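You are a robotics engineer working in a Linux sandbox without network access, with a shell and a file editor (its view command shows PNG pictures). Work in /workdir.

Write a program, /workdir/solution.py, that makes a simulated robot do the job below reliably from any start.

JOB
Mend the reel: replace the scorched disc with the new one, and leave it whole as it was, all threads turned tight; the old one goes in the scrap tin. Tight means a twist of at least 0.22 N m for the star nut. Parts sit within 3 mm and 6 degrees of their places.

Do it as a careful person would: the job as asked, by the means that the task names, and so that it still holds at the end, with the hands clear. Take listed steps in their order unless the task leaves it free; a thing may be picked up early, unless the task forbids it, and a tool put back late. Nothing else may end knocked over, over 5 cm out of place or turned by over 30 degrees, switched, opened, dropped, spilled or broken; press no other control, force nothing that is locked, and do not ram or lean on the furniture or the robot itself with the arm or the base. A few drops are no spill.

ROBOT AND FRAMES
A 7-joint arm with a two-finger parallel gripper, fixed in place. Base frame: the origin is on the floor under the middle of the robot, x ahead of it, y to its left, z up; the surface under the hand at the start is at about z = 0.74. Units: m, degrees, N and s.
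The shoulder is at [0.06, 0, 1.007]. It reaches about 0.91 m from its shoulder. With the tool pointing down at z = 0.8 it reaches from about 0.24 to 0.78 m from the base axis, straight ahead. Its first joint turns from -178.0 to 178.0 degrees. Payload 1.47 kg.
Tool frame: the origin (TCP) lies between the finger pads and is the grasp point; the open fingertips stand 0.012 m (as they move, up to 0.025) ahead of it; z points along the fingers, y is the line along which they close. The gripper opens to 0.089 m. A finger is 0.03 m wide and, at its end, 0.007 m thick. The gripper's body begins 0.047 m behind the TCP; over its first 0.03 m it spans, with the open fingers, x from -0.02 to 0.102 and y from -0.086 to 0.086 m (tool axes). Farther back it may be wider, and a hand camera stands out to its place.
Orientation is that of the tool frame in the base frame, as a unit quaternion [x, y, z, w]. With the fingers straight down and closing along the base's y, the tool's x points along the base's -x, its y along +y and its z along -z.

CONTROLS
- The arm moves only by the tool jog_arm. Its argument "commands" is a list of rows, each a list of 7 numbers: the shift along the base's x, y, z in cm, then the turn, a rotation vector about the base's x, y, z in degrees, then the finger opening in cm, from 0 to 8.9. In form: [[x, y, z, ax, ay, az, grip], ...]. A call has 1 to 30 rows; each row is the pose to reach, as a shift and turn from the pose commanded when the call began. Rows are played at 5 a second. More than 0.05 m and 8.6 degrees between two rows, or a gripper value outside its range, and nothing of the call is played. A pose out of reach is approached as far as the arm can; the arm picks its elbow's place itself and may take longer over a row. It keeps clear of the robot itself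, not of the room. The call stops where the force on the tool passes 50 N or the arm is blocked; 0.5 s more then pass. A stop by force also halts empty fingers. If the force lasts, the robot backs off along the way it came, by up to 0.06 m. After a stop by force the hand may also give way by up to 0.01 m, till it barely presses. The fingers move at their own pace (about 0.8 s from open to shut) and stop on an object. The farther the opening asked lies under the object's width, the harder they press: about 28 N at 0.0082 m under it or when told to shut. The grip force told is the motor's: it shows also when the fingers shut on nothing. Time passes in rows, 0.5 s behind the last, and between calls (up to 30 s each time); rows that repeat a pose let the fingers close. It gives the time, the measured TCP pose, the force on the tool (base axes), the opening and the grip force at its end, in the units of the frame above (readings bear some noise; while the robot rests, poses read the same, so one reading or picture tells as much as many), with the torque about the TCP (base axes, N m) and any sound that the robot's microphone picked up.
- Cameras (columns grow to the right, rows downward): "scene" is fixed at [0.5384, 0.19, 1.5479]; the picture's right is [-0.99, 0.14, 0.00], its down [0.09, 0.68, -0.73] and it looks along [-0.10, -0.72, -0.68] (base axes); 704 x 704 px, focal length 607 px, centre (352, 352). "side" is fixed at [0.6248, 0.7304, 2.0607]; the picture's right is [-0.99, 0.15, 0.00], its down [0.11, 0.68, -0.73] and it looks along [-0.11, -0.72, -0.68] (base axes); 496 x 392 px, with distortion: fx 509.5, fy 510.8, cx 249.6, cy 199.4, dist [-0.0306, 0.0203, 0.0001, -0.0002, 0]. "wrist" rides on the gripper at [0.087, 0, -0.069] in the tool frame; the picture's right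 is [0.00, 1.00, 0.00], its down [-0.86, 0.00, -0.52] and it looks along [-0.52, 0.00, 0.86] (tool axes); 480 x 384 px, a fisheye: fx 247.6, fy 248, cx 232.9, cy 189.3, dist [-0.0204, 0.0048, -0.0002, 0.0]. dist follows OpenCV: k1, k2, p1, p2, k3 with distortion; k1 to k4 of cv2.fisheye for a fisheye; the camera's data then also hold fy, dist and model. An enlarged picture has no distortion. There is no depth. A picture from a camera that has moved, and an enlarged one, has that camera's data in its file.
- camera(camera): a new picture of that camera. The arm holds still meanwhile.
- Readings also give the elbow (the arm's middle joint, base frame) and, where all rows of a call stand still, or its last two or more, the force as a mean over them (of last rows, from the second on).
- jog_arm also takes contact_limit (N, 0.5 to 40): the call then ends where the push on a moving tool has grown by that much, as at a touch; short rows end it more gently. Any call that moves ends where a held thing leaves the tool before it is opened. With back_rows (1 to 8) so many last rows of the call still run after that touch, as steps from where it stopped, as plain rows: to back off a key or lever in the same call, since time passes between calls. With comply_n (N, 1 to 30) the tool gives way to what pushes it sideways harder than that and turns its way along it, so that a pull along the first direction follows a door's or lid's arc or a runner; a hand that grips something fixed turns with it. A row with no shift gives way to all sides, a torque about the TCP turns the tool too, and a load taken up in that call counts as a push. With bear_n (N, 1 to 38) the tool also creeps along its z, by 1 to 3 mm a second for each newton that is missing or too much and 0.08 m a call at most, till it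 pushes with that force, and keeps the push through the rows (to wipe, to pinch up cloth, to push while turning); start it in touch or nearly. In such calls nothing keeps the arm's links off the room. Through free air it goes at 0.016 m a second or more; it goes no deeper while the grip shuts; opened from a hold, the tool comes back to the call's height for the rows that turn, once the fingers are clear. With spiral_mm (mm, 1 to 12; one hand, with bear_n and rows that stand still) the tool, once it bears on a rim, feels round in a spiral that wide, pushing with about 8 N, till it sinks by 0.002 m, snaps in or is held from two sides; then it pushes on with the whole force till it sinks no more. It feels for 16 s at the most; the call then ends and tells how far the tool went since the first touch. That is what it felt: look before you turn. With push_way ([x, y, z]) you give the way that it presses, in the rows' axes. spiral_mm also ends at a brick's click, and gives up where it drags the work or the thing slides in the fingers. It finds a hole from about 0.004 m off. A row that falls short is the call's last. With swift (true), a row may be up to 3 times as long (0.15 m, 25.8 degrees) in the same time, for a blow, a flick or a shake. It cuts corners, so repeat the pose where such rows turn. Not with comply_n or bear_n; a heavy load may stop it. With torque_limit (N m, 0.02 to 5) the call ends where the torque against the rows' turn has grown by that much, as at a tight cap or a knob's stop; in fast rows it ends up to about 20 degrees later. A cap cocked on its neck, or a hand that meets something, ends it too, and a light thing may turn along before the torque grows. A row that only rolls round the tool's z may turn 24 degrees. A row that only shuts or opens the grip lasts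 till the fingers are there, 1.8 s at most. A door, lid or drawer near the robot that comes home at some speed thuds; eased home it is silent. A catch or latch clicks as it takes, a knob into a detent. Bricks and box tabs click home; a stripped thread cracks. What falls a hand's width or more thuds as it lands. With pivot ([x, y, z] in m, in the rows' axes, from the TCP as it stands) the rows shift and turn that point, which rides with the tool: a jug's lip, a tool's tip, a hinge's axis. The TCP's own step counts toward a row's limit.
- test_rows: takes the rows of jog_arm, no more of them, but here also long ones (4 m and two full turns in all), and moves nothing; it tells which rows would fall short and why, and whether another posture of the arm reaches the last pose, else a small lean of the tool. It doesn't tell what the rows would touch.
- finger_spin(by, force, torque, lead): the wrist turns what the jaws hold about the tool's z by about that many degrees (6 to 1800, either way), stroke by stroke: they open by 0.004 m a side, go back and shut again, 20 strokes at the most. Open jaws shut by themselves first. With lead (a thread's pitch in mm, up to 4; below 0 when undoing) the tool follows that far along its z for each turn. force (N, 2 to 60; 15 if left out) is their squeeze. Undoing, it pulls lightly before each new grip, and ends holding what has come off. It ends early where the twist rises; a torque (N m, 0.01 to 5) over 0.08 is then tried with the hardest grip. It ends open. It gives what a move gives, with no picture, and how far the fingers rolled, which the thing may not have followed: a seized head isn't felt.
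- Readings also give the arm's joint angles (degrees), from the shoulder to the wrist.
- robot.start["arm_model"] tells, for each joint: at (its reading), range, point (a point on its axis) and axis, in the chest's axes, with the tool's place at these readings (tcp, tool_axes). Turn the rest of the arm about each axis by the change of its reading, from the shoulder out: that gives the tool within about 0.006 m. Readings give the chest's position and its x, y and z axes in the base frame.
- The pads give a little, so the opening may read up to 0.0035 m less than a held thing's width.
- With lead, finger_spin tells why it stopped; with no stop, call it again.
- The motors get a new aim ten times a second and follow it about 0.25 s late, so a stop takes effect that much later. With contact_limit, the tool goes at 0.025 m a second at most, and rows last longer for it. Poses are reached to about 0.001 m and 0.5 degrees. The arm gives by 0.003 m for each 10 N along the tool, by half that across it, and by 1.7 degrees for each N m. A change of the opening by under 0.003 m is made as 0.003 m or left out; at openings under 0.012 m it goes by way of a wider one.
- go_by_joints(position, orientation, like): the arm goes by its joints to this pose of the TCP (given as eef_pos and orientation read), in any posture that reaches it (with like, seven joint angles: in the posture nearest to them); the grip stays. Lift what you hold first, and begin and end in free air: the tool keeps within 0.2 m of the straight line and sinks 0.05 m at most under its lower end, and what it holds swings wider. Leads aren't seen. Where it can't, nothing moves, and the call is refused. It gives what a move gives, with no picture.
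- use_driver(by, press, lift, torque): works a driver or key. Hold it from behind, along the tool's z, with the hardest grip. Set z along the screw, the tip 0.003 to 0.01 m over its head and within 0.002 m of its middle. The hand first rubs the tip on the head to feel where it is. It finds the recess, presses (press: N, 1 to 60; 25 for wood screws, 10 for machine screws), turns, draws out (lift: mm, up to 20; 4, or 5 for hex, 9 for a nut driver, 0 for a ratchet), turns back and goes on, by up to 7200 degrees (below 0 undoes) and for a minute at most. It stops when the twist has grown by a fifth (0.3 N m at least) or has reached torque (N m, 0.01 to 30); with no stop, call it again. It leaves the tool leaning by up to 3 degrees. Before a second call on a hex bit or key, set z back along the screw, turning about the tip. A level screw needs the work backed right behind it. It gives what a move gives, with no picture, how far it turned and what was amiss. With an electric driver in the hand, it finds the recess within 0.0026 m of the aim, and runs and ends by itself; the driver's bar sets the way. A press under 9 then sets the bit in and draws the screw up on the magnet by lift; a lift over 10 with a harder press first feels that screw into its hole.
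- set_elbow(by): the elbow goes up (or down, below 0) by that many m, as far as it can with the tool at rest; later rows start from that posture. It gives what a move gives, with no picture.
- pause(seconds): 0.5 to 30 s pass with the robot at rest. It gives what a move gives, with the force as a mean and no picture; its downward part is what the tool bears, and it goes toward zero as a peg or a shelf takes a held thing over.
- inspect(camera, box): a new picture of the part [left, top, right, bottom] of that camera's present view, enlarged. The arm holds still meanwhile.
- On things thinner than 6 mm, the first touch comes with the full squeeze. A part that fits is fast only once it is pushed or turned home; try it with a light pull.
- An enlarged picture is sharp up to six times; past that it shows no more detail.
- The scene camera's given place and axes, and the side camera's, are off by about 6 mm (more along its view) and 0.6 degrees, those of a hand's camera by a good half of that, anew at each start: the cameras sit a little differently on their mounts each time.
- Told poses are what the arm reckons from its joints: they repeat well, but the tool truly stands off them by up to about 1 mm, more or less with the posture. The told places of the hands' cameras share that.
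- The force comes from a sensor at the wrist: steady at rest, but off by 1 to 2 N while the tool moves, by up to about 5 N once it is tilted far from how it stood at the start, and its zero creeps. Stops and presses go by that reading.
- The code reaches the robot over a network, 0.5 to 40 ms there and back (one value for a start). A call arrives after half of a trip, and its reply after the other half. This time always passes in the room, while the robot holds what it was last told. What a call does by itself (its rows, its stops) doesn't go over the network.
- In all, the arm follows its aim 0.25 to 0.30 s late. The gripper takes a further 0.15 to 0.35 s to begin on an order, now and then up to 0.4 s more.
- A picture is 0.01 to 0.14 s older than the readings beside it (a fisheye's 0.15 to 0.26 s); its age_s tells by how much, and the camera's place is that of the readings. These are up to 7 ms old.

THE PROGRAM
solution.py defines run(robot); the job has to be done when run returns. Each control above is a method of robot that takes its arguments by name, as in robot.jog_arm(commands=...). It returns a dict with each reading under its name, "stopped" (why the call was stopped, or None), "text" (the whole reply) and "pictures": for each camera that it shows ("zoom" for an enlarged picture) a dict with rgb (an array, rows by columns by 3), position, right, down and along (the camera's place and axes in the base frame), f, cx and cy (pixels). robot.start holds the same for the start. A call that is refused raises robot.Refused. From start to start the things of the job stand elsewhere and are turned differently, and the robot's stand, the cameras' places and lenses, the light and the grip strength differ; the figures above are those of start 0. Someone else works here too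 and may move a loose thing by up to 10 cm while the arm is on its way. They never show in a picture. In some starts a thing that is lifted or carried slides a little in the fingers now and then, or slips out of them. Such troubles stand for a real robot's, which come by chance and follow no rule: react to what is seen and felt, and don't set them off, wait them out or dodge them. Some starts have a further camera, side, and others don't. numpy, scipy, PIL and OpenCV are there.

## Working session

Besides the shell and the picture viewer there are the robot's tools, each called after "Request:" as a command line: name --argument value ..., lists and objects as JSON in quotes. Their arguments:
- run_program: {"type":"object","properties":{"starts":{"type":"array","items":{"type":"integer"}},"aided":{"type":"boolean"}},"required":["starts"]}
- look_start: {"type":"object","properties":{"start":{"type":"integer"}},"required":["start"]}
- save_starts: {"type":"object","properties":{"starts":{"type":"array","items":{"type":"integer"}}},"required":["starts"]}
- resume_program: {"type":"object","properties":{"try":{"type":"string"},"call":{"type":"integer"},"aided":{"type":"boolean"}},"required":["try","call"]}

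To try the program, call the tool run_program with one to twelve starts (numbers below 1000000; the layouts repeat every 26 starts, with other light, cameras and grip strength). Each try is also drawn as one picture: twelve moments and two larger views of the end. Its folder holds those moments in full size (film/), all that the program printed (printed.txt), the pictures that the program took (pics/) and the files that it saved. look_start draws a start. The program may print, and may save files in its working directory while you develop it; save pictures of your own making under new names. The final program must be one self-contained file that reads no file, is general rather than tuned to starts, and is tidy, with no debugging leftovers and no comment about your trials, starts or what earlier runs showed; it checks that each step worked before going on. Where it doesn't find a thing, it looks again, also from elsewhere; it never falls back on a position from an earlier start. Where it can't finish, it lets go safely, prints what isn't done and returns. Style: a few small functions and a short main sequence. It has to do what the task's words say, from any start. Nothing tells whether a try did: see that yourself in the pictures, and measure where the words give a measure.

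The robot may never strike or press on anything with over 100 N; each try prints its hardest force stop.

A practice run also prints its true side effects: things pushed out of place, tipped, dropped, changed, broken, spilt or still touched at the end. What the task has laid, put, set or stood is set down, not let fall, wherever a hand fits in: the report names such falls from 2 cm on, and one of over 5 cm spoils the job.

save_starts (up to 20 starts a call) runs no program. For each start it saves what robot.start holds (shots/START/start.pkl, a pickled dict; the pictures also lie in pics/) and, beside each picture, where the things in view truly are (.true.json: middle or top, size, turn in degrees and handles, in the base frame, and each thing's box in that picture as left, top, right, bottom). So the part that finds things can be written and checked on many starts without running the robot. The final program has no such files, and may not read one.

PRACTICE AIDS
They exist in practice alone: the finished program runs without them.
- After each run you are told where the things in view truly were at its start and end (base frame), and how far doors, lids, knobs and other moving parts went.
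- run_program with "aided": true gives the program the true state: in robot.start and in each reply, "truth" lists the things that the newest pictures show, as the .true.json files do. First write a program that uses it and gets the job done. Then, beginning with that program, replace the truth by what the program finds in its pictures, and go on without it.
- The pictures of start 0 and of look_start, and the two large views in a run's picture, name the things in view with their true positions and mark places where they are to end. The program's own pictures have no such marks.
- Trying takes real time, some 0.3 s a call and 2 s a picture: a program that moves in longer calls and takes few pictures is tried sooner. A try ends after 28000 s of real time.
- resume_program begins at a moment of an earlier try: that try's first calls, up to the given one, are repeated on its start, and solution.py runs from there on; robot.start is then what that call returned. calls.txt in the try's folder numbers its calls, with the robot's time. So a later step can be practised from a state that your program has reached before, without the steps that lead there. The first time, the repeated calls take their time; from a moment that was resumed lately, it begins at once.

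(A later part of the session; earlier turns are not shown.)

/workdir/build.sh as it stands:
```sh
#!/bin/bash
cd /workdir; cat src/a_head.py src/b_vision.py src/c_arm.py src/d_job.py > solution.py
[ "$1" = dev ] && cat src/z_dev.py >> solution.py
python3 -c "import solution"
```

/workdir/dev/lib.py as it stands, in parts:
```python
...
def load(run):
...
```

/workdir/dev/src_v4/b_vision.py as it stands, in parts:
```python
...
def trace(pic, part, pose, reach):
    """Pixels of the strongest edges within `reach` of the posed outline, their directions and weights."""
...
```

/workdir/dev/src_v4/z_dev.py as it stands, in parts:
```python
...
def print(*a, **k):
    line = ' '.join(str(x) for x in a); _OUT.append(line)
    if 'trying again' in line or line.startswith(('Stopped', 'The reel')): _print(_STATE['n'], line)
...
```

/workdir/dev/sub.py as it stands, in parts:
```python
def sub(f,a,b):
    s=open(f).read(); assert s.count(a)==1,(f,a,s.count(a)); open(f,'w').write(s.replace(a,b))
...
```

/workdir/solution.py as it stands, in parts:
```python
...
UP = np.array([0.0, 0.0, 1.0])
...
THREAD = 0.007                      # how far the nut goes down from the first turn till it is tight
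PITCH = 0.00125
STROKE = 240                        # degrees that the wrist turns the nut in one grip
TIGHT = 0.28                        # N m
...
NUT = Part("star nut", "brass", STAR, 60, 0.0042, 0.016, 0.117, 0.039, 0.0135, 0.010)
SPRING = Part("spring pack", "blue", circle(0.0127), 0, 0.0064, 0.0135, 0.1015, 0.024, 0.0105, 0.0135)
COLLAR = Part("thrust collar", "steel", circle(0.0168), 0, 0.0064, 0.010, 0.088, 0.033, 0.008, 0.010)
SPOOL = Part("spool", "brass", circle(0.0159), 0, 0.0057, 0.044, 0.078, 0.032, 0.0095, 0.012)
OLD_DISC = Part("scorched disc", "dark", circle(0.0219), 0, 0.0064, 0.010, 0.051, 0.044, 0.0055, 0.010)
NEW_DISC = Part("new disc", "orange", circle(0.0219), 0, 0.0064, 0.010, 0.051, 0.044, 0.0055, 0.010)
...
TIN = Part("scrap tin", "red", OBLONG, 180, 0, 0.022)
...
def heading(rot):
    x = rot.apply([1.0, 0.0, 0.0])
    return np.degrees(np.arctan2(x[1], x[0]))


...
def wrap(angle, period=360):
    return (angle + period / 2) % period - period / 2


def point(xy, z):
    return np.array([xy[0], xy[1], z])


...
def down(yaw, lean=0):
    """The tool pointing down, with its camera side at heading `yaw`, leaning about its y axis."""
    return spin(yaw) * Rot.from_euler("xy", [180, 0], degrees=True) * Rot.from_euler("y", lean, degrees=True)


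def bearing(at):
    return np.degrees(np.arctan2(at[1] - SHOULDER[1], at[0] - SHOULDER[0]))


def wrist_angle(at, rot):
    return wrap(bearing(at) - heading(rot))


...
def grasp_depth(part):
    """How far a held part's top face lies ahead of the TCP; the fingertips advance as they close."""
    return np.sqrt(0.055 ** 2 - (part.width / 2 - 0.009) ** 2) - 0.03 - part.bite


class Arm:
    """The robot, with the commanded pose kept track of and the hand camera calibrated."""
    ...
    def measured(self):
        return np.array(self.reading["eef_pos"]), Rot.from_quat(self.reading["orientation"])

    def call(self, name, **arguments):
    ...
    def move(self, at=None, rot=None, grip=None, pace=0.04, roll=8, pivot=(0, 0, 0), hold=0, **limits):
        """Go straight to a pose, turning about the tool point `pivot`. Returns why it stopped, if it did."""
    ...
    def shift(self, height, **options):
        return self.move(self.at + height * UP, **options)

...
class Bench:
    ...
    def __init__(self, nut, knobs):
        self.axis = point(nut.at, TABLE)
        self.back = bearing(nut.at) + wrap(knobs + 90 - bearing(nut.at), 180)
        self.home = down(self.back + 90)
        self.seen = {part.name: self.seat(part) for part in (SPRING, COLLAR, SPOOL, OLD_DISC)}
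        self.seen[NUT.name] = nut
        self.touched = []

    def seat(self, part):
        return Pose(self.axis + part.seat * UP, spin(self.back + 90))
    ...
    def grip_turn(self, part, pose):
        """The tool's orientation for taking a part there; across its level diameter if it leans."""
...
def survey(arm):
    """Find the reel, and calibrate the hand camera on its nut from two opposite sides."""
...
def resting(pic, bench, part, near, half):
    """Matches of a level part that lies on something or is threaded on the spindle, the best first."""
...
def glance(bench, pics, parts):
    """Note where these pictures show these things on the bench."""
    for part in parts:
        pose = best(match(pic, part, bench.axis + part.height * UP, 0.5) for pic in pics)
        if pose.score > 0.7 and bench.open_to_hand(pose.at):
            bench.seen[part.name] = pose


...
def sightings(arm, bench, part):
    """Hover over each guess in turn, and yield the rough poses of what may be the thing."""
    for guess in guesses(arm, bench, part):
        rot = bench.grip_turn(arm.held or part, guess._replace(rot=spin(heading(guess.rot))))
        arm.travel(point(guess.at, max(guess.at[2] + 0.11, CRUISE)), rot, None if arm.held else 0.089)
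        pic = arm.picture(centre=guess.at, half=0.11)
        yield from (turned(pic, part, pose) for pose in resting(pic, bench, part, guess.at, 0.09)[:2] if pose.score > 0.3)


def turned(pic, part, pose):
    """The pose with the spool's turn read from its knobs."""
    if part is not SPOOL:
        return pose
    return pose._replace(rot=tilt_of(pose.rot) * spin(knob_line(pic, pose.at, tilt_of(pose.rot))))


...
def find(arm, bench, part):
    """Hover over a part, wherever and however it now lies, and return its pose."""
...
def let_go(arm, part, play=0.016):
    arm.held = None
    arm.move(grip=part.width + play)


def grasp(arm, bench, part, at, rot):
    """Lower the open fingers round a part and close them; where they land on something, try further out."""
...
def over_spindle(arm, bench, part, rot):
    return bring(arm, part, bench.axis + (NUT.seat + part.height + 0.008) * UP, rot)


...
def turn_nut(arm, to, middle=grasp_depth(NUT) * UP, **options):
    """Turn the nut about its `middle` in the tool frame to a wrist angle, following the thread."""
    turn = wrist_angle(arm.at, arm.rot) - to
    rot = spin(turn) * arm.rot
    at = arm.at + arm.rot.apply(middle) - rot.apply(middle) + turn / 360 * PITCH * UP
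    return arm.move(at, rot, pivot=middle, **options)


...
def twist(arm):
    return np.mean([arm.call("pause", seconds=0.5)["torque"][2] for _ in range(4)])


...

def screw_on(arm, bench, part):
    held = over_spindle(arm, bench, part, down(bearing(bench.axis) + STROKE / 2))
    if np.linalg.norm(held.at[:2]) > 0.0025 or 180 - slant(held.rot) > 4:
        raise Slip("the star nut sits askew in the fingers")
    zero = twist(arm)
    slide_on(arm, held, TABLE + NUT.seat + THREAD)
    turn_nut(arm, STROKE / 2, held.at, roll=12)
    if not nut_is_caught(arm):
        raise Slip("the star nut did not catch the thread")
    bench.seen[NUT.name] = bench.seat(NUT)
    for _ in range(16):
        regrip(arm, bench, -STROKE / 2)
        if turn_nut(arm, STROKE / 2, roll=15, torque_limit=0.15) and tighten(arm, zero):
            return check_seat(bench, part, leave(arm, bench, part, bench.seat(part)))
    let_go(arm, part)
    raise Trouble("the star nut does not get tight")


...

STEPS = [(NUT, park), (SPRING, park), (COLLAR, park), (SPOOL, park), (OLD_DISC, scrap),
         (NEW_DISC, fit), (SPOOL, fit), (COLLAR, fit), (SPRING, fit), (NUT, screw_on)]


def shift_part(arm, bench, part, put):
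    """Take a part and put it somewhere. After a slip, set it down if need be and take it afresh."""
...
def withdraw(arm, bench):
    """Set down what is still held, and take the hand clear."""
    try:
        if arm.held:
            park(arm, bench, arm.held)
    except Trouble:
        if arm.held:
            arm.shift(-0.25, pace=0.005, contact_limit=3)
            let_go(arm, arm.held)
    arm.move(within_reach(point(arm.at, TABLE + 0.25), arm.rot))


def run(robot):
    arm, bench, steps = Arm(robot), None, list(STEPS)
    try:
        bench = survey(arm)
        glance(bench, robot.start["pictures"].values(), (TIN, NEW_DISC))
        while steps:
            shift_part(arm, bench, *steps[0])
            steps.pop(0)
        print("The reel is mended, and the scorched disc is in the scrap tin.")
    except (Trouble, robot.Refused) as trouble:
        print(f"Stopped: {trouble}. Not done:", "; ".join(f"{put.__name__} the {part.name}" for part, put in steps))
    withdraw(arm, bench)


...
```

```bash
cd /workdir; cat > dev/turns.py <<'EOF'
import pickle, sys, glob, numpy as np, re
from scipy.spatial.transform import Rotation as Rot
for r in sys.argv[1:]:
    txt=open(r+'/trace.txt').read().split('\n')
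    i0=max(i for i,l in enumerate(txt) if l.startswith('===== shift_part') and 'screw_on' in l)
    i1=[i for i,l in enumerate(txt) if 'shift_part (star nut,screw_on) ->' in l][-1]
    seg=txt[i0:i1]
    il=max(i for i,l in enumerate(seg) if '> lower' in l)
    n0=max(int(l.split()[0]) for l in seg[:il] if l[:1].isdigit()); n1=max(int(l.split()[0]) for l in seg if l[:1].isdigit())
    tr=[t for t in pickle.load(open(r+'/tr.pkl','rb')) if t['n']>=n0]
    tot=0; prev=None; out=None; z0=tr[0]['p'][2]
    for t in tr:
        nut=[x for x in t['truth'] or [] if x['name']=='star nut']
        if not nut: continue
        y=nut[0]['yaw']
        if prev is None: y0=y
        else:
            d=(prev-y+60)%360-60
            tot+=d
        prev=y
        if t['n']<=n1: out=tot
    print(r, 'yaw0',y0,'turned',out,'later',tot, [l.split('->')[-1] for l in seg if '> lower' in l], [l.split('->')[-1][:60] for l in seg if '> in_hand' in l][-1])
EOF
python3 dev/turns.py runs/026_* runs/027_* runs/024_* runs/025_*
```

```text
runs/026_start39 yaw0 92.0 turned 2161.0 later 2097.0 [' -0.0001']  Pose([-0.6  0.3 10.7] ypr=[ 118.6   -0.7 -179.8] s=0.92)
runs/026_start45 yaw0 68.0 turned 2163.0 later 2098.0 [' 0.0001']  Pose([-0.7 -0.3 10.9] ypr=[ 122.1   -0.6 -179. ] s=0.94)
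runs/027_start38 yaw0 -119.0 turned 2210.0 later 2218.0 [' 0.0002']  Pose([-0.  -0.2 10.3] ypr=[ 118.9   -0.7 -179.5] s=0.84)
runs/027_start39 yaw0 92.0 turned 2210.0 later 2218.0 [' 0.0003']  Pose([ 0.  -0.2 10.9] ypr=[ 118.8   -1.  -179.5] s=0.92)
runs/027_start40 yaw0 82.0 turned 2208.0 later 2215.0 [' 0.0004']  Pose([-0.6  0.4 10.8] ypr=[ 118.2   -0.2 -179.3] s=0.88)
runs/027_start41 yaw0 78.0 turned 2206.0 later 2214.0 [' -0.0000']  Pose([-1.2  0.2 10.6] ypr=[ 120.4   -0.3 -179.6] s=0.92)
runs/027_start42 yaw0 79.0 turned 2211.0 later 2219.0 [' 0.0003']  Pose([-1.1 -0.  10.9] ypr=[119.3  -0.6 180. ] s=0.92)
runs/027_start43 yaw0 87.0 turned 2208.0 later 2216.0 [' 0.0001']  Pose([-0.5  0.3 10.9] ypr=[ 119.8   -0.7 -179.5] s=0.94)
runs/027_start45 yaw0 68.0 turned 2207.0 later 2216.0 [' 0.0001']  Pose([-0.9 -0.1 10.9] ypr=[ 121.5   -0.2 -179.2] s=0.94)
runs/027_start49 yaw0 22.0 turned 2209.0 later 2217.0 [' 0.0005']  Pose([-0.1 -0.2 10.7] ypr=[  57.5    0.  -179.3] s=0.92)
runs/024_start38 yaw0 -119.0 turned 2207.0 later 2207.0 [' -0.0003']  Pose([-0.9 -0.  10.9] ypr=[ 118.5   -0.6 -179.3] s=0.83)
runs/024_start39 yaw0 92.0 turned 2204.0 later 2204.0 [' 0.0001']  Pose([-0.8  0.1 10.7] ypr=[ 118.1    0.4 -179.4] s=0.96)
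runs/024_start40 yaw0 83.0 turned 2208.0 later 2208.0 [' 0.0006']  Pose([-0.1  0.5 10.6] ypr=[ 117.8    0.2 -178.8] s=0.83)
runs/024_start41 yaw0 79.0 turned 2201.0 later 2201.0 [' 0.0004']  Pose([-0.1 -0.1 10.7] ypr=[ 118.7   -0.6 -179.2] s=0.91)
runs/024_start42 yaw0 78.0 turned 2209.0 later 2209.0 [' 0.0007']  Pose([ 0.7 -0.2 10.4] ypr=[120.2  -0.4 180. ] s=0.88)
runs/024_start43 yaw0 87.0 turned 2207.0 later 2207.0 [' 0.0004']  Pose([ 0.   0.1 10.3] ypr=[ 119.3   -0.2 -178.4] s=0.91)
runs/024_start44 yaw0 80.0 turned 2206.0 later 2206.0 [' -0.0001']  Pose([-0.9 -0.2 10.9] ypr=[ 118.    -0.3 -179.5] s=0.90)
runs/024_start45 yaw0 71.0 turned 2207.0 later 2207.0 [' 0.0000']  Pose([-1.1 -0.5 10.9] ypr=[ 117.8   -0.2 -179.4] s=0.92)
runs/024_start46 yaw0 72.0 turned 2209.0 later 2209.0 [' 0.0003']  Pose([-0.7 -0.6 10.7] ypr=[ 117.5   -0.6 -179.3] s=0.91)
runs/024_start47 yaw0 84.0 turned 2205.0 later 2205.0 [' 0.0004']  Pose([-1.  -0.2 10.6] ypr=[ 118.6   -0.8 -179.4] s=0.87)
runs/024_start48 yaw0 85.0 turned 2204.0 later 2204.0 [' -0.0005']  Pose([-1.   0.4 11. ] ypr=[ 118.2   -0.  -179.4] s=0.89)
runs/024_start49 yaw0 19.0 turned 2209.0 later 2209.0 [' 0.0002']  Pose([-0.2 -0.4 10.8] ypr=[  62.3    0.5 -179.6] s=0.91)
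runs/025_start39 yaw0 -92.0 turned 2204.0 later 2141.0 [' 0.0002']  Pose([-0.5 -0.  10.5] ypr=[ 121.9   -0.4 -179.5] s=0.93)
runs/025_start40 yaw0 -97.0 turned 2221.0 later 2157.0 [' 0.0014', ' 0.0002']  Pose([-0.6  0.5 10.6] ypr=[ 117.4    0.3 -179. ] s=0.92)
runs/025_start45 yaw0 -109.0 turned 2208.0 later 2143.0 [' -0.0000']  Pose([-1.1 -0.3 10.8] ypr=[ 118.    -0.4 -179.6] s=0.92)
runs/025_start49 yaw0 -157.0 turned 2210.0 later 2148.0 [' 0.0005']  Pose([ 0.2 -0.1 10.6] ypr=[  57.9    0.1 -179. ] s=0.91)
```

```bash
cd /workdir; python3 - <<'EOF'
import pickle
tr=pickle.load(open('runs/027_start39/tr.pkl','rb'))
print([x for x in tr[-3]['truth'] if x['name'] in('star nut','spring pack')])
EOF
cat > dev/x_spin.py <<'EOF'

def _nut(arm):
    for t in arm.reading.get('truth') or []:
        if t['name'] == 'star nut': return t.get('yaw')
def grab(arm, bench):
    pose = find(arm, bench, NUT)
    rot = bench.grip_turn(NUT, pose)
    zero = twist(arm)
    grasp(arm, bench, NUT, point(bench.axis, pose.at[2]) - rot.apply(grasp_depth(NUT) * UP), rot)
    return zero
def _run(robot):
    arm = Arm(robot)
    bench = survey(arm)
    glance(bench, robot.start["pictures"].values(), (TIN, NEW_DISC))
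    for torque in (0.22, 0.3, 0.45):
        grab(arm, bench)
        arm.held = None
        r = arm.call('finger_spin', by=180, torque=torque, lead=1.25)
        _print(torque, 'nut', _nut(arm), ' '.join(l for l in r['text'].split('\n') if not l.startswith(('t:','eef_pos','orientation','ft_force','mean force','opening','grasp_force','joint','elbow','chest', 'truth')))[:600])
        arm.at, arm.rot = arm.measured()
        arm.move(grip=0.06)
        arm.shift(0.06)
EOF
./build.sh dev; cat dev/x_spin.py >> solution.py; python3 -c "import solution"
```

```text
[{'name': 'spring pack', 'centre': [0.66, 0.35, 0.834], 'size': [0.025, 0.024, 0.014], 'yaw': -91.0, 'tilt': 0, 'foot_top_z': [0.828, 0.841]}, {'name': 'star nut', 'centre': [0.66, 0.35, 0.849], 'size': [0.044, 0.039, 0.016], 'yaw': 34.0, 'tilt': 0, 'foot_top_z': [0.841, 0.857]}]
```

Request:
run_program --starts '[39,45]' --aided true

```text
start 39: the program ran to its end; ended at 114 s after 71 calls; force stops 0; side effects: none; picture: runs/028_start39/film.png
truly, at the start (base frame, m): new disc middle [0.623, 0.175, 0.745], turned -101.0 degrees; reel spool middle [0.66, 0.35, 0.802], turned -90.0 degrees; thrust collar middle [0.66, 0.35, 0.823], turned -90.0 degrees; spring pack middle [0.66, 0.35, 0.834], turned -90.0 degrees; star nut middle [0.66, 0.35, 0.849], turned -90.0 degrees; scrap top [0.632, 0.014, 0.744], turned -74.0 degrees; scrap tin middle [0.632, 0.014, 0.751], turned -74.0 degrees
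truly, at the end (base frame, m): new disc middle [0.623, 0.175, 0.745], turned -101.0 degrees; reel spool middle [0.66, 0.35, 0.802], turned -90.0 degrees; thrust collar middle [0.66, 0.35, 0.823], turned -90.0 degrees; spring pack middle [0.66, 0.35, 0.834], turned -90.0 degrees; star nut middle [0.66, 0.35, 0.849], turned -123.0 degrees; scrap top [0.632, 0.014, 0.744], turned -74.0 degrees; leaflet middle [0.954, 0.341, 0.873], turned -104.0 degrees; scrap tin middle [0.632, 0.014, 0.751], turned -74.0 degrees
0.22 nut -108.0 torque: [0.07, 0.0, -0.01] fingers rolled: 1.0 strokes: 2 stopped: the twist at the wrist rose to the torque asked for
0.3 nut -116.0 torque: [0.02, 0.02, -0.01] fingers rolled: 1.0 strokes: 2 stopped: the twist at the wrist rose to the torque asked for
0.45 nut -123.0 torque: [0.04, -0.02, -0.01] fingers rolled: 1.0 strokes: 2 stopped: the twist at the wrist rose to the torque asked for
joints 29..68 -37..56 -35..1 34..122 -20..24 72..90 -141..113

start 45: the program ran to its end; ended at 111 s after 70 calls; force stops 0; side effects: none; picture: runs/028_start45/film.png
truly, at the start (base frame, m): new disc middle [0.507, -0.033, 0.745], turned -5.0 degrees; reel spool middle [0.66, 0.1, 0.802], turned -90.0 degrees; thrust collar middle [0.66, 0.1, 0.823], turned -90.0 degrees; spring pack middle [0.66, 0.1, 0.834], turned -90.0 degrees; star nut middle [0.66, 0.1, 0.849], turned -90.0 degrees; scrap top [0.642, -0.157, 0.744], turned -36.0 degrees; scrap tin middle [0.642, -0.157, 0.751], turned -36.0 degrees
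truly, at the end (base frame, m): new disc middle [0.507, -0.033, 0.745], turned -5.0 degrees; reel spool middle [0.66, 0.1, 0.802], turned -90.0 degrees; thrust collar middle [0.66, 0.1, 0.823], turned -90.0 degrees; spring pack middle [0.66, 0.1, 0.834], turned -90.0 degrees; star nut middle [0.66, 0.1, 0.849], turned -123.0 degrees; scrap top [0.642, -0.157, 0.744], turned -36.0 degrees; leaflet middle [0.898, 0.154, 0.873], turned -75.0 degrees; scrap tin middle [0.642, -0.157, 0.751], turned -36.0 degrees
0.22 nut -106.0 torque: [-0.03, 0.04, 0.01] fingers rolled: 1.0 strokes: 2 stopped: the twist at the wrist rose to the torque asked for
0.3 nut -115.0 torque: [0.0, 0.0, 0.01] fingers rolled: 1.0 strokes: 2 stopped: the twist at the wrist rose to the torque asked for
0.45 nut -123.0 torque: [-0.05, 0.03, -0.01] fingers rolled: 1.0 strokes: 2 stopped: the twist at the wrist rose to the torque asked for
joints 5..66 -51..34 -46..5 79..124 -34..17 58..95 -149..90
```

```bash
cd /workdir; cat > dev/x_axial.py <<'EOF'

def _nut(arm):
    for t in arm.reading.get('truth') or []:
        if t['name'] == 'star nut': return t.get('yaw')
def grab(arm, bench):
    pose = find(arm, bench, NUT)
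    rot = bench.grip_turn(NUT, pose)
    zero = twist(arm)
    grasp(arm, bench, NUT, point(bench.axis, pose.at[2]) - rot.apply(grasp_depth(NUT) * UP), rot)
    return zero
def series(arm, zero, label, step, n, limit=0.6):
    out = []
    for _ in range(n):
        turn_nut(arm, wrist_angle(arm.at, arm.rot) + step)
        first = arm.reading['torque'][2] - zero
        r = arm.call('pause', seconds=1.5)
        out.append('%.2f/%.2f@%s/F%.0f' % (first, r['torque'][2] - zero, _nut(arm), r['ft_force'][2]))
        if abs(r['torque'][2] - zero) > limit: break
    _print(label, ' '.join(out))
def _run(robot):
    arm = Arm(robot)
    bench = survey(arm)
    glance(bench, robot.start["pictures"].values(), (TIN, NEW_DISC))
    zero = grab(arm, bench)
    arm.shift(0.004, pace=0.001)
    series(arm, zero, 'spring, pulled', 5, 10)
    series(arm, zero, '  back', -10, 7)
    arm.shift(-0.010, pace=0.001)
    series(arm, zero, 'spring, pressed', 5, 14)
    series(arm, zero, '  back', -10, 7)
    let_go(arm, NUT); arm.shift(0.06)
    shift_part(arm, bench, NUT, park)
    shift_part(arm, bench, SPRING, park)
    shift_part(arm, bench, NUT, screw_on)
    zero = grab(arm, bench)
    series(arm, zero, 'no spring, back', -8, 5)
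    arm.shift(0.004, pace=0.001)
    series(arm, zero, 'no spring, pulled', 4, 24, 0.45)
    let_go(arm, NUT); arm.shift(0.06)
EOF
./build.sh dev; cat dev/x_axial.py >> solution.py; python3 -c "import solution"
```

```text
(no output)
```

Request:
run_program --starts '[39,45]' --aided true

```text
start 39: the program ran to its end; ended at 606 s after 385 calls; force stops 0; side effects: none; picture: runs/029_start39/film.png
truly, at the start (base frame, m): new disc middle [0.623, 0.175, 0.745], turned -101.0 degrees; reel spool middle [0.66, 0.35, 0.802], turned -90.0 degrees; thrust collar middle [0.66, 0.35, 0.823], turned -90.0 degrees; spring pack middle [0.66, 0.35, 0.834], turned -90.0 degrees; star nut middle [0.66, 0.35, 0.849], turned -90.0 degrees; scrap top [0.632, 0.014, 0.744], turned -74.0 degrees; scrap tin middle [0.632, 0.014, 0.751], turned -74.0 degrees
truly, at the end (base frame, m): new disc middle [0.623, 0.175, 0.745], turned -101.0 degrees; reel spool middle [0.66, 0.35, 0.802], turned -90.0 degrees; thrust collar middle [0.66, 0.35, 0.823], turned -90.0 degrees; spring pack middle [0.521, 0.338, 0.747], turned -89.0 degrees; star nut middle [0.66, 0.35, 0.849], turned 149.0 degrees; scrap top [0.632, 0.014, 0.744], turned -74.0 degrees; leaflet middle [0.954, 0.341, 0.873], turned -104.0 degrees; scrap tin middle [0.632, 0.014, 0.751], turned -74.0 degrees
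spring, pulled 0.14/0.04@-95.0/F-10 0.12/0.06@-100.0/F-8 0.22/0.09@-105.0/F-8 0.23/0.05@-110.0/F-11 0.26/0.12@-115.0/F-8 0.35/0.29@-119.0/F-9 0.34/0.25@-124.0/F-10 0.66/0.45@-128.0/F-9 0.71/0.41@-133.0/F-10 0.61/0.29@-136.0/F-9
  back -0.61/-0.19@-135.0/F-5 -0.59/-0.15@-128.0/F-3 -0.26/-0.11@-117.0/F-3 -0.15/-0.09@-107.0/F-5 -0.12/-0.08@-97.0/F-6 -0.08/-0.07@-87.0/F-6 -0.04/-0.05@-77.0/F-5
spring, pressed 0.02/0.00@-77.0/F8 0.08/0.05@-82.0/F8 0.11/0.02@-87.0/F9 0.13/0.03@-91.0/F9 0.14/0.04@-96.0/F9 0.16/0.08@-101.0/F8 0.20/0.08@-106.0/F6 0.27/0.12@-110.0/F8 0.32/0.12@-115.0/F6 0.35/0.18@-120.0/F8 0.51/0.17@-124.0/F7 0.64/0.36@-128.0/F7 0.54/0.28@-131.0/F7 0.66/0.39@-132.0/F5
  back -0.47/-0.21@-131.0/F5 -0.42/-0.23@-121.0/F6 -0.28/-0.07@-111.0/F6 -0.18/-0.09@-101.0/F3 -0.11/-0.05@-91.0/F4 -0.09/-0.05@-81.0/F4 -0.06/-0.04@-71.0/F6
no spring, back -0.27/-0.27@157.0/F-0 -0.18/-0.18@165.0/F-0 -0.10/-0.09@173.0/F-0 -0.03/-0.04@-179.0/F-0 -0.04/-0.03@-171.0/F-0
no spring, pulled 0.03/0.03@-175.0/F-5 0.04/0.03@-179.0/F-5 0.04/0.03@177.0/F-5 0.07/0.07@173.0/F-5 0.12/0.12@169.0/F-5 0.17/0.13@165.0/F-5 0.22/0.21@162.0/F-5 0.27/0.25@157.0/F-6 0.29/0.27@154.0/F-5 0.28/0.27@150.0/F-6 0.67/0.56@149.0/F-12
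joints 9..68 -37..57 -35..32 35..122 -23..24 42..90 -141..159

start 45: the program ran to its end; ended at 524 s after 344 calls; force stops 0; side effects: none; picture: runs/029_start45/film.png
truly, at the start (base frame, m): new disc middle [0.507, -0.033, 0.745], turned -5.0 degrees; reel spool middle [0.66, 0.1, 0.802], turned -90.0 degrees; thrust collar middle [0.66, 0.1, 0.823], turned -90.0 degrees; spring pack middle [0.66, 0.1, 0.834], turned -90.0 degrees; star nut middle [0.66, 0.1, 0.849], turned -90.0 degrees; scrap top [0.642, -0.157, 0.744], turned -36.0 degrees; scrap tin middle [0.642, -0.157, 0.751], turned -36.0 degrees
truly, at the end (base frame, m): new disc middle [0.507, -0.033, 0.745], turned -5.0 degrees; reel spool middle [0.66, 0.1, 0.802], turned -90.0 degrees; thrust collar middle [0.66, 0.1, 0.823], turned -90.0 degrees; spring pack middle [0.655, 0.25, 0.747], turned -90.0 degrees; star nut middle [0.66, 0.1, 0.849], turned -110.0 degrees; scrap top [0.642, -0.157, 0.744], turned -36.0 degrees; leaflet middle [0.898, 0.154, 0.873], turned -75.0 degrees; scrap tin middle [0.642, -0.157, 0.751], turned -36.0 degrees
spring, pulled 0.08/0.08@-95.0/F-12 0.17/0.05@-100.0/F-11 0.17/0.10@-105.0/F-13 0.28/0.02@-109.0/F-13 0.34/0.02@-114.0/F-13 0.28/0.01@-119.0/F-12 0.34/0.14@-123.0/F-10 0.65/0.05@-128.0/F-12 0.76/0.11@-132.0/F-11 0.84/0.47@-136.0/F-11
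  back -0.58/-0.23@-131.0/F-9 -0.41/-0.24@-121.0/F-12 -0.18/-0.10@-111.0/F-12 -0.15/-0.07@-101.0/F-9 -0.12/-0.03@-90.0/F-12 -0.09/-0.07@-80.0/F-10 -0.07/-0.03@-70.0/F-11
spring, pressed 0.07/0.05@-75.0/F3 0.08/0.06@-80.0/F3 0.08/0.06@-85.0/F2 0.11/0.05@-90.0/F3 0.15/0.07@-95.0/F2 0.14/0.07@-99.0/F4 0.17/0.05@-104.0/F5 0.24/0.08@-109.0/F2 0.26/0.17@-114.0/F4 0.41/0.23@-118.0/F3 0.42/0.10@-122.0/F3 0.62/0.41@-126.0/F3 0.48/0.20@-129.0/F2 0.57/0.27@-130.0/F1
  back -0.43/-0.24@-129.0/F3 -0.41/-0.07@-120.0/F6 -0.27/-0.11@-110.0/F3 -0.18/-0.09@-100.0/F5 -0.12/-0.07@-90.0/F4 -0.10/-0.08@-80.0/F6 -0.09/-0.07@-70.0/F5
no spring, back -0.27/-0.23@-103.0/F0 -0.18/-0.17@-95.0/F0 -0.08/-0.05@-86.0/F0 -0.02/0.02@-78.0/F0 -0.03/-0.02@-71.0/F-0
no spring, pulled 0.04/0.04@-75.0/F-8 0.04/0.03@-78.0/F-8 0.05/0.03@-82.0/F-8 0.09/0.07@-86.0/F-8 0.14/0.11@-90.0/F-8 0.17/0.14@-94.0/F-8 0.22/0.18@-98.0/F-8 0.27/0.24@-102.0/F-8 0.30/0.24@-105.0/F-8 0.31/0.28@-109.0/F-8 0.76/0.71@-111.0/F-8
joints -8..66 -51..48 -46..20 72..130 -34..22 30..95 -149..126
```

```bash
cd /workdir; python3 dev/turns.py runs/029_*; for r in 026_start39 027_start39; do echo == $r; n=$(grep -n "===== shift_part (.,.,star nut,screw_on" runs/$r/trace.txt | cut -d: -f1); tail -n +$n runs/$r/trace.txt | sed -n '/> lower/,$p' | grep "T \|torque_limit" | head -24 | cut -c1-200 | sed -e "s/{'rows'/{/" -e "s/'last'//"; done
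```

```text
runs/029_start39 yaw0 150.0 turned 2161.0 later 2161.0 [' 0.0002']  Pose([-0.7  0.1 10.5] ypr=[ 119.9   -0.4 -179.6] s=0.95)
runs/029_start45 yaw0 -109.0 turned 2161.0 later 2161.0 [' 0.0001']  Pose([-0.3 -0.3 10.9] ypr=[ 117.9   -1.1 -179.3] s=0.93)
== 026_start39
      T star nut [0.66, 0.35, 0.856] yaw -148.0 tilt 0 [0.848, 0.864]
164 t253 jog_arm {'torque_limit': 0.15, 'rows': 17, : [0.0, 0.0, -0.08, 0.0, 0.0, 119.97, 2.9]} p [659.8 350.3 872.8] yaw -89.8 j7 115.6 F [-0.3, 0.2, -0.3] Tz -0.01 o 0.0392  
      T star nut [0.66, 0.35, 0.855] yaw -28.0 tilt 0 [0.847, 0.863]
168 t262 jog_arm {'torque_limit': 0.15, 'rows': 16, : [0.0, 0.0, -0.08, -0.0, -0.0, 120.0, 2.9]} p [659.9 350.3 872.4] yaw -89.7 j7 115.4 F [0.1, -0.2, -0.4] Tz 0.01 o 0.0392  
      T star nut [0.66, 0.35, 0.854] yaw 92.0 tilt 0 [0.846, 0.862]
172 t272 jog_arm {'torque_limit': 0.15, 'rows': 16, : [0.0, 0.0, -0.08, -0.0, -0.0, 120.0, 2.9]} p [660.  350.  871.6] yaw -90.0 j7 115.6 F [0.0, 0.4, -0.4] Tz -0.03 o 0.0392  
      T star nut [0.66, 0.35, 0.853] yaw -149.0 tilt 0 [0.845, 0.861]
176 t282 jog_arm {'torque_limit': 0.15, 'rows': 16, : [0.0, 0.0, -0.08, -0.0, -0.0, 120.0, 2.9]} p [660.1 350.4 870.7] yaw -89.8 j7 115.5 F [-0.7, 2.3, -0.3] Tz -0.03 o 0.0392  
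      T star nut [0.66, 0.35, 0.853] yaw -30.0 tilt 0 [0.845, 0.861]
180 t291 jog_arm {'torque_limit': 0.15, 'rows': 16, : [0.0, 0.0, -0.08, -0.0, -0.0, 120.0, 2.9]} p [660.  350.4 869.6] yaw -89.8 j7 115.6 F [-0.7, 2.2, -0.1] Tz 0.02 o 0.0388  
      T star nut [0.66, 0.35, 0.852] yaw 90.0 tilt 0 [0.844, 0.86]
184 t301 jog_arm {'torque_limit': 0.15, 'rows': 16, : [0.0, 0.0, -0.08, -0.0, -0.0, 120.0, 2.9]} p [659.9 350.1 868.6] yaw -89.7 j7 115.4 F [-0.2, 0.2, -0.4] Tz -0.01 o 0.0392  
      T star nut [0.66, 0.35, 0.851] yaw -150.0 tilt 0 [0.843, 0.859]
188 t310 jog_arm {'torque_limit': 0.15, 'rows': 16, : [0.0, 0.0, -0.08, -0.0, -0.0, 120.0, 2.9]} p [659.8 350.2 867.8] yaw -89.8 j7 115.5 F [0.0, 2.4, -0.2] Tz 0.02 o 0.0392  
      T star nut [0.66, 0.35, 0.85] yaw -30.0 tilt 0 [0.842, 0.858]
192 t320 jog_arm {'torque_limit': 0.15, 'rows': 16, : [0.0, 0.0, -0.08, -0.0, -0.0, 120.0, 2.9]} p [659.7 350.5 867.6] yaw -76.6 j7 103.0 F [0.2, 1.7, 0.7] Tz -0.2 o 0.0392 stopped in row 16: th
      T star nut [0.66, 0.35, 0.849] yaw 103.0 tilt 0 [0.841, 0.857]
      T star nut [0.66, 0.35, 0.849] yaw 91.0 tilt 0 [0.841, 0.857]
      T star nut [0.66, 0.35, 0.849] yaw 155.0 tilt 0 [0.841, 0.857]
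== 027_start39
      T star nut [0.66, 0.35, 0.856] yaw -148.0 tilt 0 [0.848, 0.864]
136 t213 jog_arm {'torque_limit': 0.15, 'rows': 17, : [0.0, 0.0, -0.08, -0.0, 0.0, 120.0, 2.9]} p [659.9 350.4 873.6] yaw -89.8 j7 115.6 F [-0.5, 1.9, -0.1] Tz 0.02 o 0.0392  
      T star nut [0.66, 0.35, 0.855] yaw -29.0 tilt 0 [0.847, 0.863]
140 t223 jog_arm {'torque_limit': 0.15, 'rows': 17, : [0.0, 0.0, -0.08, 0.0, 0.0, 120.0, 2.9]} p [660.  350.5 873.2] yaw -90.0 j7 115.7 F [-0.4, 2.3, -0.3] Tz -0.04 o 0.0392  
      T star nut [0.66, 0.35, 0.854] yaw 91.0 tilt 0 [0.846, 0.862]
144 t233 jog_arm {'torque_limit': 0.15, 'rows': 17, : [0.0, 0.0, -0.08, 0.0, 0.0, 120.0, 2.9]} p [659.9 350.9 871.6] yaw -89.9 j7 115.7 F [0.3, 2.0, -0.3] Tz -0.03 o 0.0392  
      T star nut [0.66, 0.35, 0.853] yaw -150.0 tilt 0 [0.845, 0.861]
148 t243 jog_arm {'torque_limit': 0.15, 'rows': 17, : [0.0, 0.0, -0.08, 0.0, 0.0, 120.0, 2.9]} p [659.8 350.2 870.7] yaw -89.7 j7 115.4 F [-0.3, -0.6, -0.5] Tz 0.02 o 0.0388  
      T star nut [0.66, 0.35, 0.853] yaw -30.0 tilt 0 [0.845, 0.861]
152 t253 jog_arm {'torque_limit': 0.15, 'rows': 17, : [0.0, 0.0, -0.08, 0.0, 0.0, 120.0, 2.9]} p [660.1 350.3 870.3] yaw -89.8 j7 115.6 F [0.5, 2.5, -0.3] Tz -0.02 o 0.0392  
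      T star nut [0.66, 0.35, 0.852] yaw 90.0 tilt 0 [0.844, 0.86]
156 t262 jog_arm {'torque_limit': 0.15, 'rows': 17, : [0.0, 0.0, -0.08, 0.0, 0.0, 120.0, 2.9]} p [659.9 350.6 870.1] yaw -89.7 j7 115.4 F [0.0, 1.7, -0.4] Tz -0.04 o 0.0392  
      T star nut [0.66, 0.35, 0.851] yaw -150.0 tilt 0 [0.843, 0.859]
160 t272 jog_arm {'torque_limit': 0.15, 'rows': 17, : [0.0, 0.0, -0.08, 0.0, 0.0, 120.0, 2.9]} p [660.  350.9 868.8] yaw -89.8 j7 115.5 F [-0.4, 2.1, -0.3] Tz 0.02 o 0.0392  
      T star nut [0.66, 0.35, 0.85] yaw -30.0 tilt 0 [0.842, 0.858]
164 t282 jog_arm {'torque_limit': 0.15, 'rows': 17, : [0.0, 0.0, -0.08, 0.0, 0.0, 120.0, 2.9]} p [659.8 350.2 868.5] yaw -89.8 j7 115.5 F [-1.7, -1.0, 0.5] Tz 0.05 o 0.0392  
      T spring pack [0.66, 0.35, 0.834] yaw -90.0 tilt 0 [0.828, 0.841]
      T star nut [0.66, 0.35, 0.849] yaw 90.0 tilt 0 [0.841, 0.857]
168 t289 jog_arm {'torque_limit': 0.15, 'rows': 17, : [0.0, 0.0, -0.08, 0.0, 0.0, 120.0, 2.9]} p [659.9 350.  868.2] yaw 139.3 j7 -101.5 F [-1.1, -1.4, 0.9] Tz -0.08 o 0.0392 stopped in row 3: t
      T star nut [0.66, 0.35, 0.849] yaw 79.0 tilt 0 [0.841, 0.857]
      T star nut [0.66, 0.35, 0.849] yaw 42.0 tilt 0 [0.841, 0.857]
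      T star nut [0.66, 0.35, 0.849] yaw 40.0 tilt 0 [0.841, 0.857]
      T star nut [0.66, 0.35, 0.849] yaw 39.0 tilt 0 [0.841, 0.857]
      T spring pack [0.66, 0.35, 0.834] yaw -91.0 tilt 0 [0.828, 0.841]
```

```bash
cd /workdir; cat dev/sub.py; python3 - <<'EOF'
exec(open('/workdir/dev/sub.py').read())
sub(A, '''PITCH = 0.00125
''', '''THREAD_TURN = 6 * 360 + 47          # and how far it turns meanwhile
PITCH = 0.00125
''')
sub(D, '''        self.seen[NUT.name] = nut
        self.touched = []
''', '''        self.seen[NUT.name] = nut
        self.star = heading(nut.rot)
        self.touched = []
''')
sub(D, '''def screw_on(arm, bench, part):
    held = over_spindle(arm, bench, part, down(bearing(bench.axis) + STROKE / 2))
''', '''def screw_on(arm, bench, part):
    """Start the nut on the thread so that its star will end as it stood, and turn it tight."""
    yaw = bearing(bench.axis) + STROKE / 2
    held = over_spindle(arm, bench, part, down(yaw + wrap(bench.star + THREAD_TURN - yaw, NUT.period)))
''')
sub(D, '''STEPS = [(NUT, park), (SPRING, park), (COLLAR, park), (SPOOL, park), (OLD_DISC, scrap),
         (NEW_DISC, fit), (SPOOL, fit), (COLLAR, fit), (SPRING, fit), (NUT, screw_on)]
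''', '''STEPS = [(NUT, park), (SPRING, park), (COLLAR, park), (SPOOL, park), (OLD_DISC, scrap),
         (NEW_DISC, fit), (SPOOL, fit), (COLLAR, fit), (SPRING, fit), (NUT, screw_on)]
WORDS = {park: "take off the {}", scrap: "put the {} in the tin", fit: "fit the {}", screw_on: "screw the {} tight"}
''')
sub(D, '''        print(f"Stopped: {trouble}. Not done:", "; ".join(f"{put.__name__} the {part.name}" for part, put in steps))
''', '''        print(f"Stopped: {trouble}. Not done:", "; ".join(WORDS[put].format(part.name) for part, put in steps))
''')
sub(D, '''    except Trouble:
        if arm.held:
            arm.shift(-0.25, pace=0.005, contact_limit=3)
            let_go(arm, arm.held)
''', '''    except (Trouble, arm.robot.Refused):
        part, arm.held = arm.held, None
        if part:
            arm.shift(-0.25, pace=0.005, contact_limit=3)
            let_go(arm, part)
''')
sub(D, '''        yield from (turned(pic, part, pose) for pose in resting(pic, bench, part, guess.at, 0.09)[:2] if pose.score > 0.3)
''', '''        found = resting(pic, bench, part, guess.at, 0.09)
        yield from (turned(pic, part, pose) for pose in found[:2] if pose.score > 0.3)
''')
EOF
./build.sh; awk 'length>120{print FILENAME": "FNR": "length}' solution.py; python3 -m pyflakes solution.py 2>&1 | head; python3 - <<'EOF'
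import re,ast
s=open('/workdir/solution.py').read(); t=ast.parse(s)
names=[n.name for n in ast.walk(t) if isinstance(n,(ast.FunctionDef,ast.ClassDef))]+[x.id for n in t.body if isinstance(n,ast.Assign) for tg in n.targets for x in ast.walk(tg) if isinstance(x,ast.Name)]
for n in names:
    c=len(re.findall(r'\b'+n+r'\b',s))
    if c<=2: print(n,c,end='; ')
EOF
cat dev/x_odd.py
```

```text
def sub(f,a,b):
    s=open(f).read(); assert s.count(a)==1,(f,a,s.count(a)); open(f,'w').write(s.replace(a,b))
A,B,C,D=['/workdir/src/%s.py'%n for n in('a_head','b_vision','c_arm','d_job')]
python3.13: No module named pyflakes
template 2; spins 2; crossing 2; passing 2; on_flange 2; fit_mount 2; Arm 2; reel_guesses 2; survey 2; glance 2; guesses 2; close_look 2; side_looks 2; tip_flat 2; in_hand 2; unscrew 2; tighten 2; shift_part 2; withdraw 2; run 1; __init__ 2; __init__ 2; floor 2; TIN_FLOOR 2; THREAD 2; THREAD_TURN 2; PITCH 2; TRIES 2; TILTS 2; STAR 2; OBLONG 2; BOSS 2; LEVELS 2; COLOURS 2; STEPS 2; WORDS 2; 

_NAMES = {'spool': 'reel spool'}
def _truth(arm, part):
    for cam in ('wrist', 'scene', 'side'):
        if cam not in arm.cameras: continue
        for t in arm.call('camera', camera=cam)['truth']:
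            if t['name'] == _NAMES.get(part.name, part.name): return t
def _tell(arm, bench, part):
    t = _truth(arm, part)
    return 'unseen' if t is None else f"{np.round(spin(-bench.back).apply(np.array(t['centre']) - bench.axis) * 1000)} tilt {t['tilt']}"
def _make(arm, bench, part, kind, rng):
    pose = find(arm, bench, part)
    if kind == 'flip':
        star = Pose(pose.at - .0165 * UP, pose.rot * Rot.from_euler("ZX", [30, 180], degrees=True))
        star = star._replace(at=star.at + .005 * UP)
        return tip_flat(arm, bench, part, star)
    if kind == 'edge':
        p = part._replace(width=2 * part.outline.max(), bite=0.002); mid = grasp_depth(p) * UP
        rot = bench.grip_turn(part, pose._replace(rot=pose.rot * spin(30))) * Rot.from_euler('y', -15, degrees=True)
        grasp(arm, bench, p, pose.at - part.wall / 2 * UP + .001 * UP - rot.apply(mid), rot)
        spot = bench.free_spot(part, .1)
        yaw = heading(bench.clearest(p, spot.at, [down(bearing(spot.at) + side, 72) for side in (90, -90)])) + rng.uniform(-15, 15)
        yaw += rng.uniform(-10, 10)
        arm.travel(spot.at + 0.05 * UP, down(yaw)); arm.swing(down(yaw, 69), mid); arm.shift(-0.06, pace=0.005, contact_limit=2)
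        let_go(arm, p, .008); arm.call('pause', seconds=1); arm.move(arm.at - arm.rot.apply(.03 * UP)); arm.shift(.06); bench.seen[part.name] = spot
        return
    take(arm, bench, part)
    r = part.outline.max(); side = rng.choice([-1, 1])
    if kind == 'lean':
        off = [-0.075 - rng.uniform(.15, .8) * r - .03 * (part is SPOOL), rng.uniform(-.06, .06), .02]; rot = down(bench.back + 180 * (side > 0) + 20 * side * (side > 0))
        if rng.random() < .5 and part is not SPOOL: off = [rng.uniform(-.06, .03), 0.08 + rng.uniform(.15, .8) * r, .02]; rot = bench.home
        if part is SPOOL: rot = bench.home
    elif kind == 'flange':
        a = rng.uniform(-35, 35); off = spin(a).apply([-rng.uniform(.018 + r, .046), 0, .066]); rot = down(bench.back + a + 179)
    elif kind == 'ratchet':
        a = rng.uniform(-70, 70); off = spin(a).apply([-.036, 0, .041]); rot = down(bench.back + a)
    at = bench.axis + spin(bench.back).apply(off) + part.height * UP
    if abs(wrist_angle(at, rot)) > 160: rot = spin(180) * rot
    arm.travel(at + (grasp_depth(part) + .02) * UP, rot); arm.shift(-.03, pace=.005, contact_limit=3)
    let_go(arm, part); arm.shift(.05); bench.seen[part.name] = Pose(point(at, TABLE + part.height), spin(0))
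_PLAN = [(NUT, ['flip', 'edge', 'flange', 'lean']), (SPRING, ['edge', 'flange', 'edge']), (COLLAR, ['edge', 'lean', 'flange']), (SPOOL, ['lean']), (OLD_DISC, ['edge', 'lean', 'ratchet']), (NEW_DISC, ['edge', 'lean', 'ratchet'])]
def _job(robot):
    arm = Arm(robot); bench = survey(arm)
    glance(bench, robot.start["pictures"].values(), (TIN, NEW_DISC))
    rng = np.random.default_rng(int(abs(robot.start['eef_pos'][0]) * 1e5))
    for part, kinds in _PLAN:
        if part is not NEW_DISC: shift_part(arm, bench, part, park)
        for kind in kinds:
            try:
                print('#### make', part.name, kind); _make(arm, bench, part, kind, rng)
                arm.travel(point(arm.at, CRUISE + .02), down(heading(arm.rot)), .089); a = _tell(arm, bench, part); n = _STATE['n']
                bench.seen[part.name] = Pose(point(bench.seen[part.name].at + rng.uniform(-.04, .04, 3), TABLE + part.height), spin(0))
                print('#### recover', part.name, kind, a); shift_part(arm, bench, part, park)
                _print(n, '-', _STATE['n'], part.name, kind, a, '=>', _tell(arm, bench, part))
            except Trouble as e:
                _print(_STATE['n'], 'FAILED', part.name, kind, e, _tell(arm, bench, part))
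                if arm.held: arm.shift(-.2, pace=.005, contact_limit=3); let_go(arm, arm.held)
                arm.shift(.06); break
_run = _job
```

```bash
cd /workdir; ./build.sh dev; cat dev/x_odd.py >> solution.py; python3 -c "import solution"
```

```text
(no output)
```

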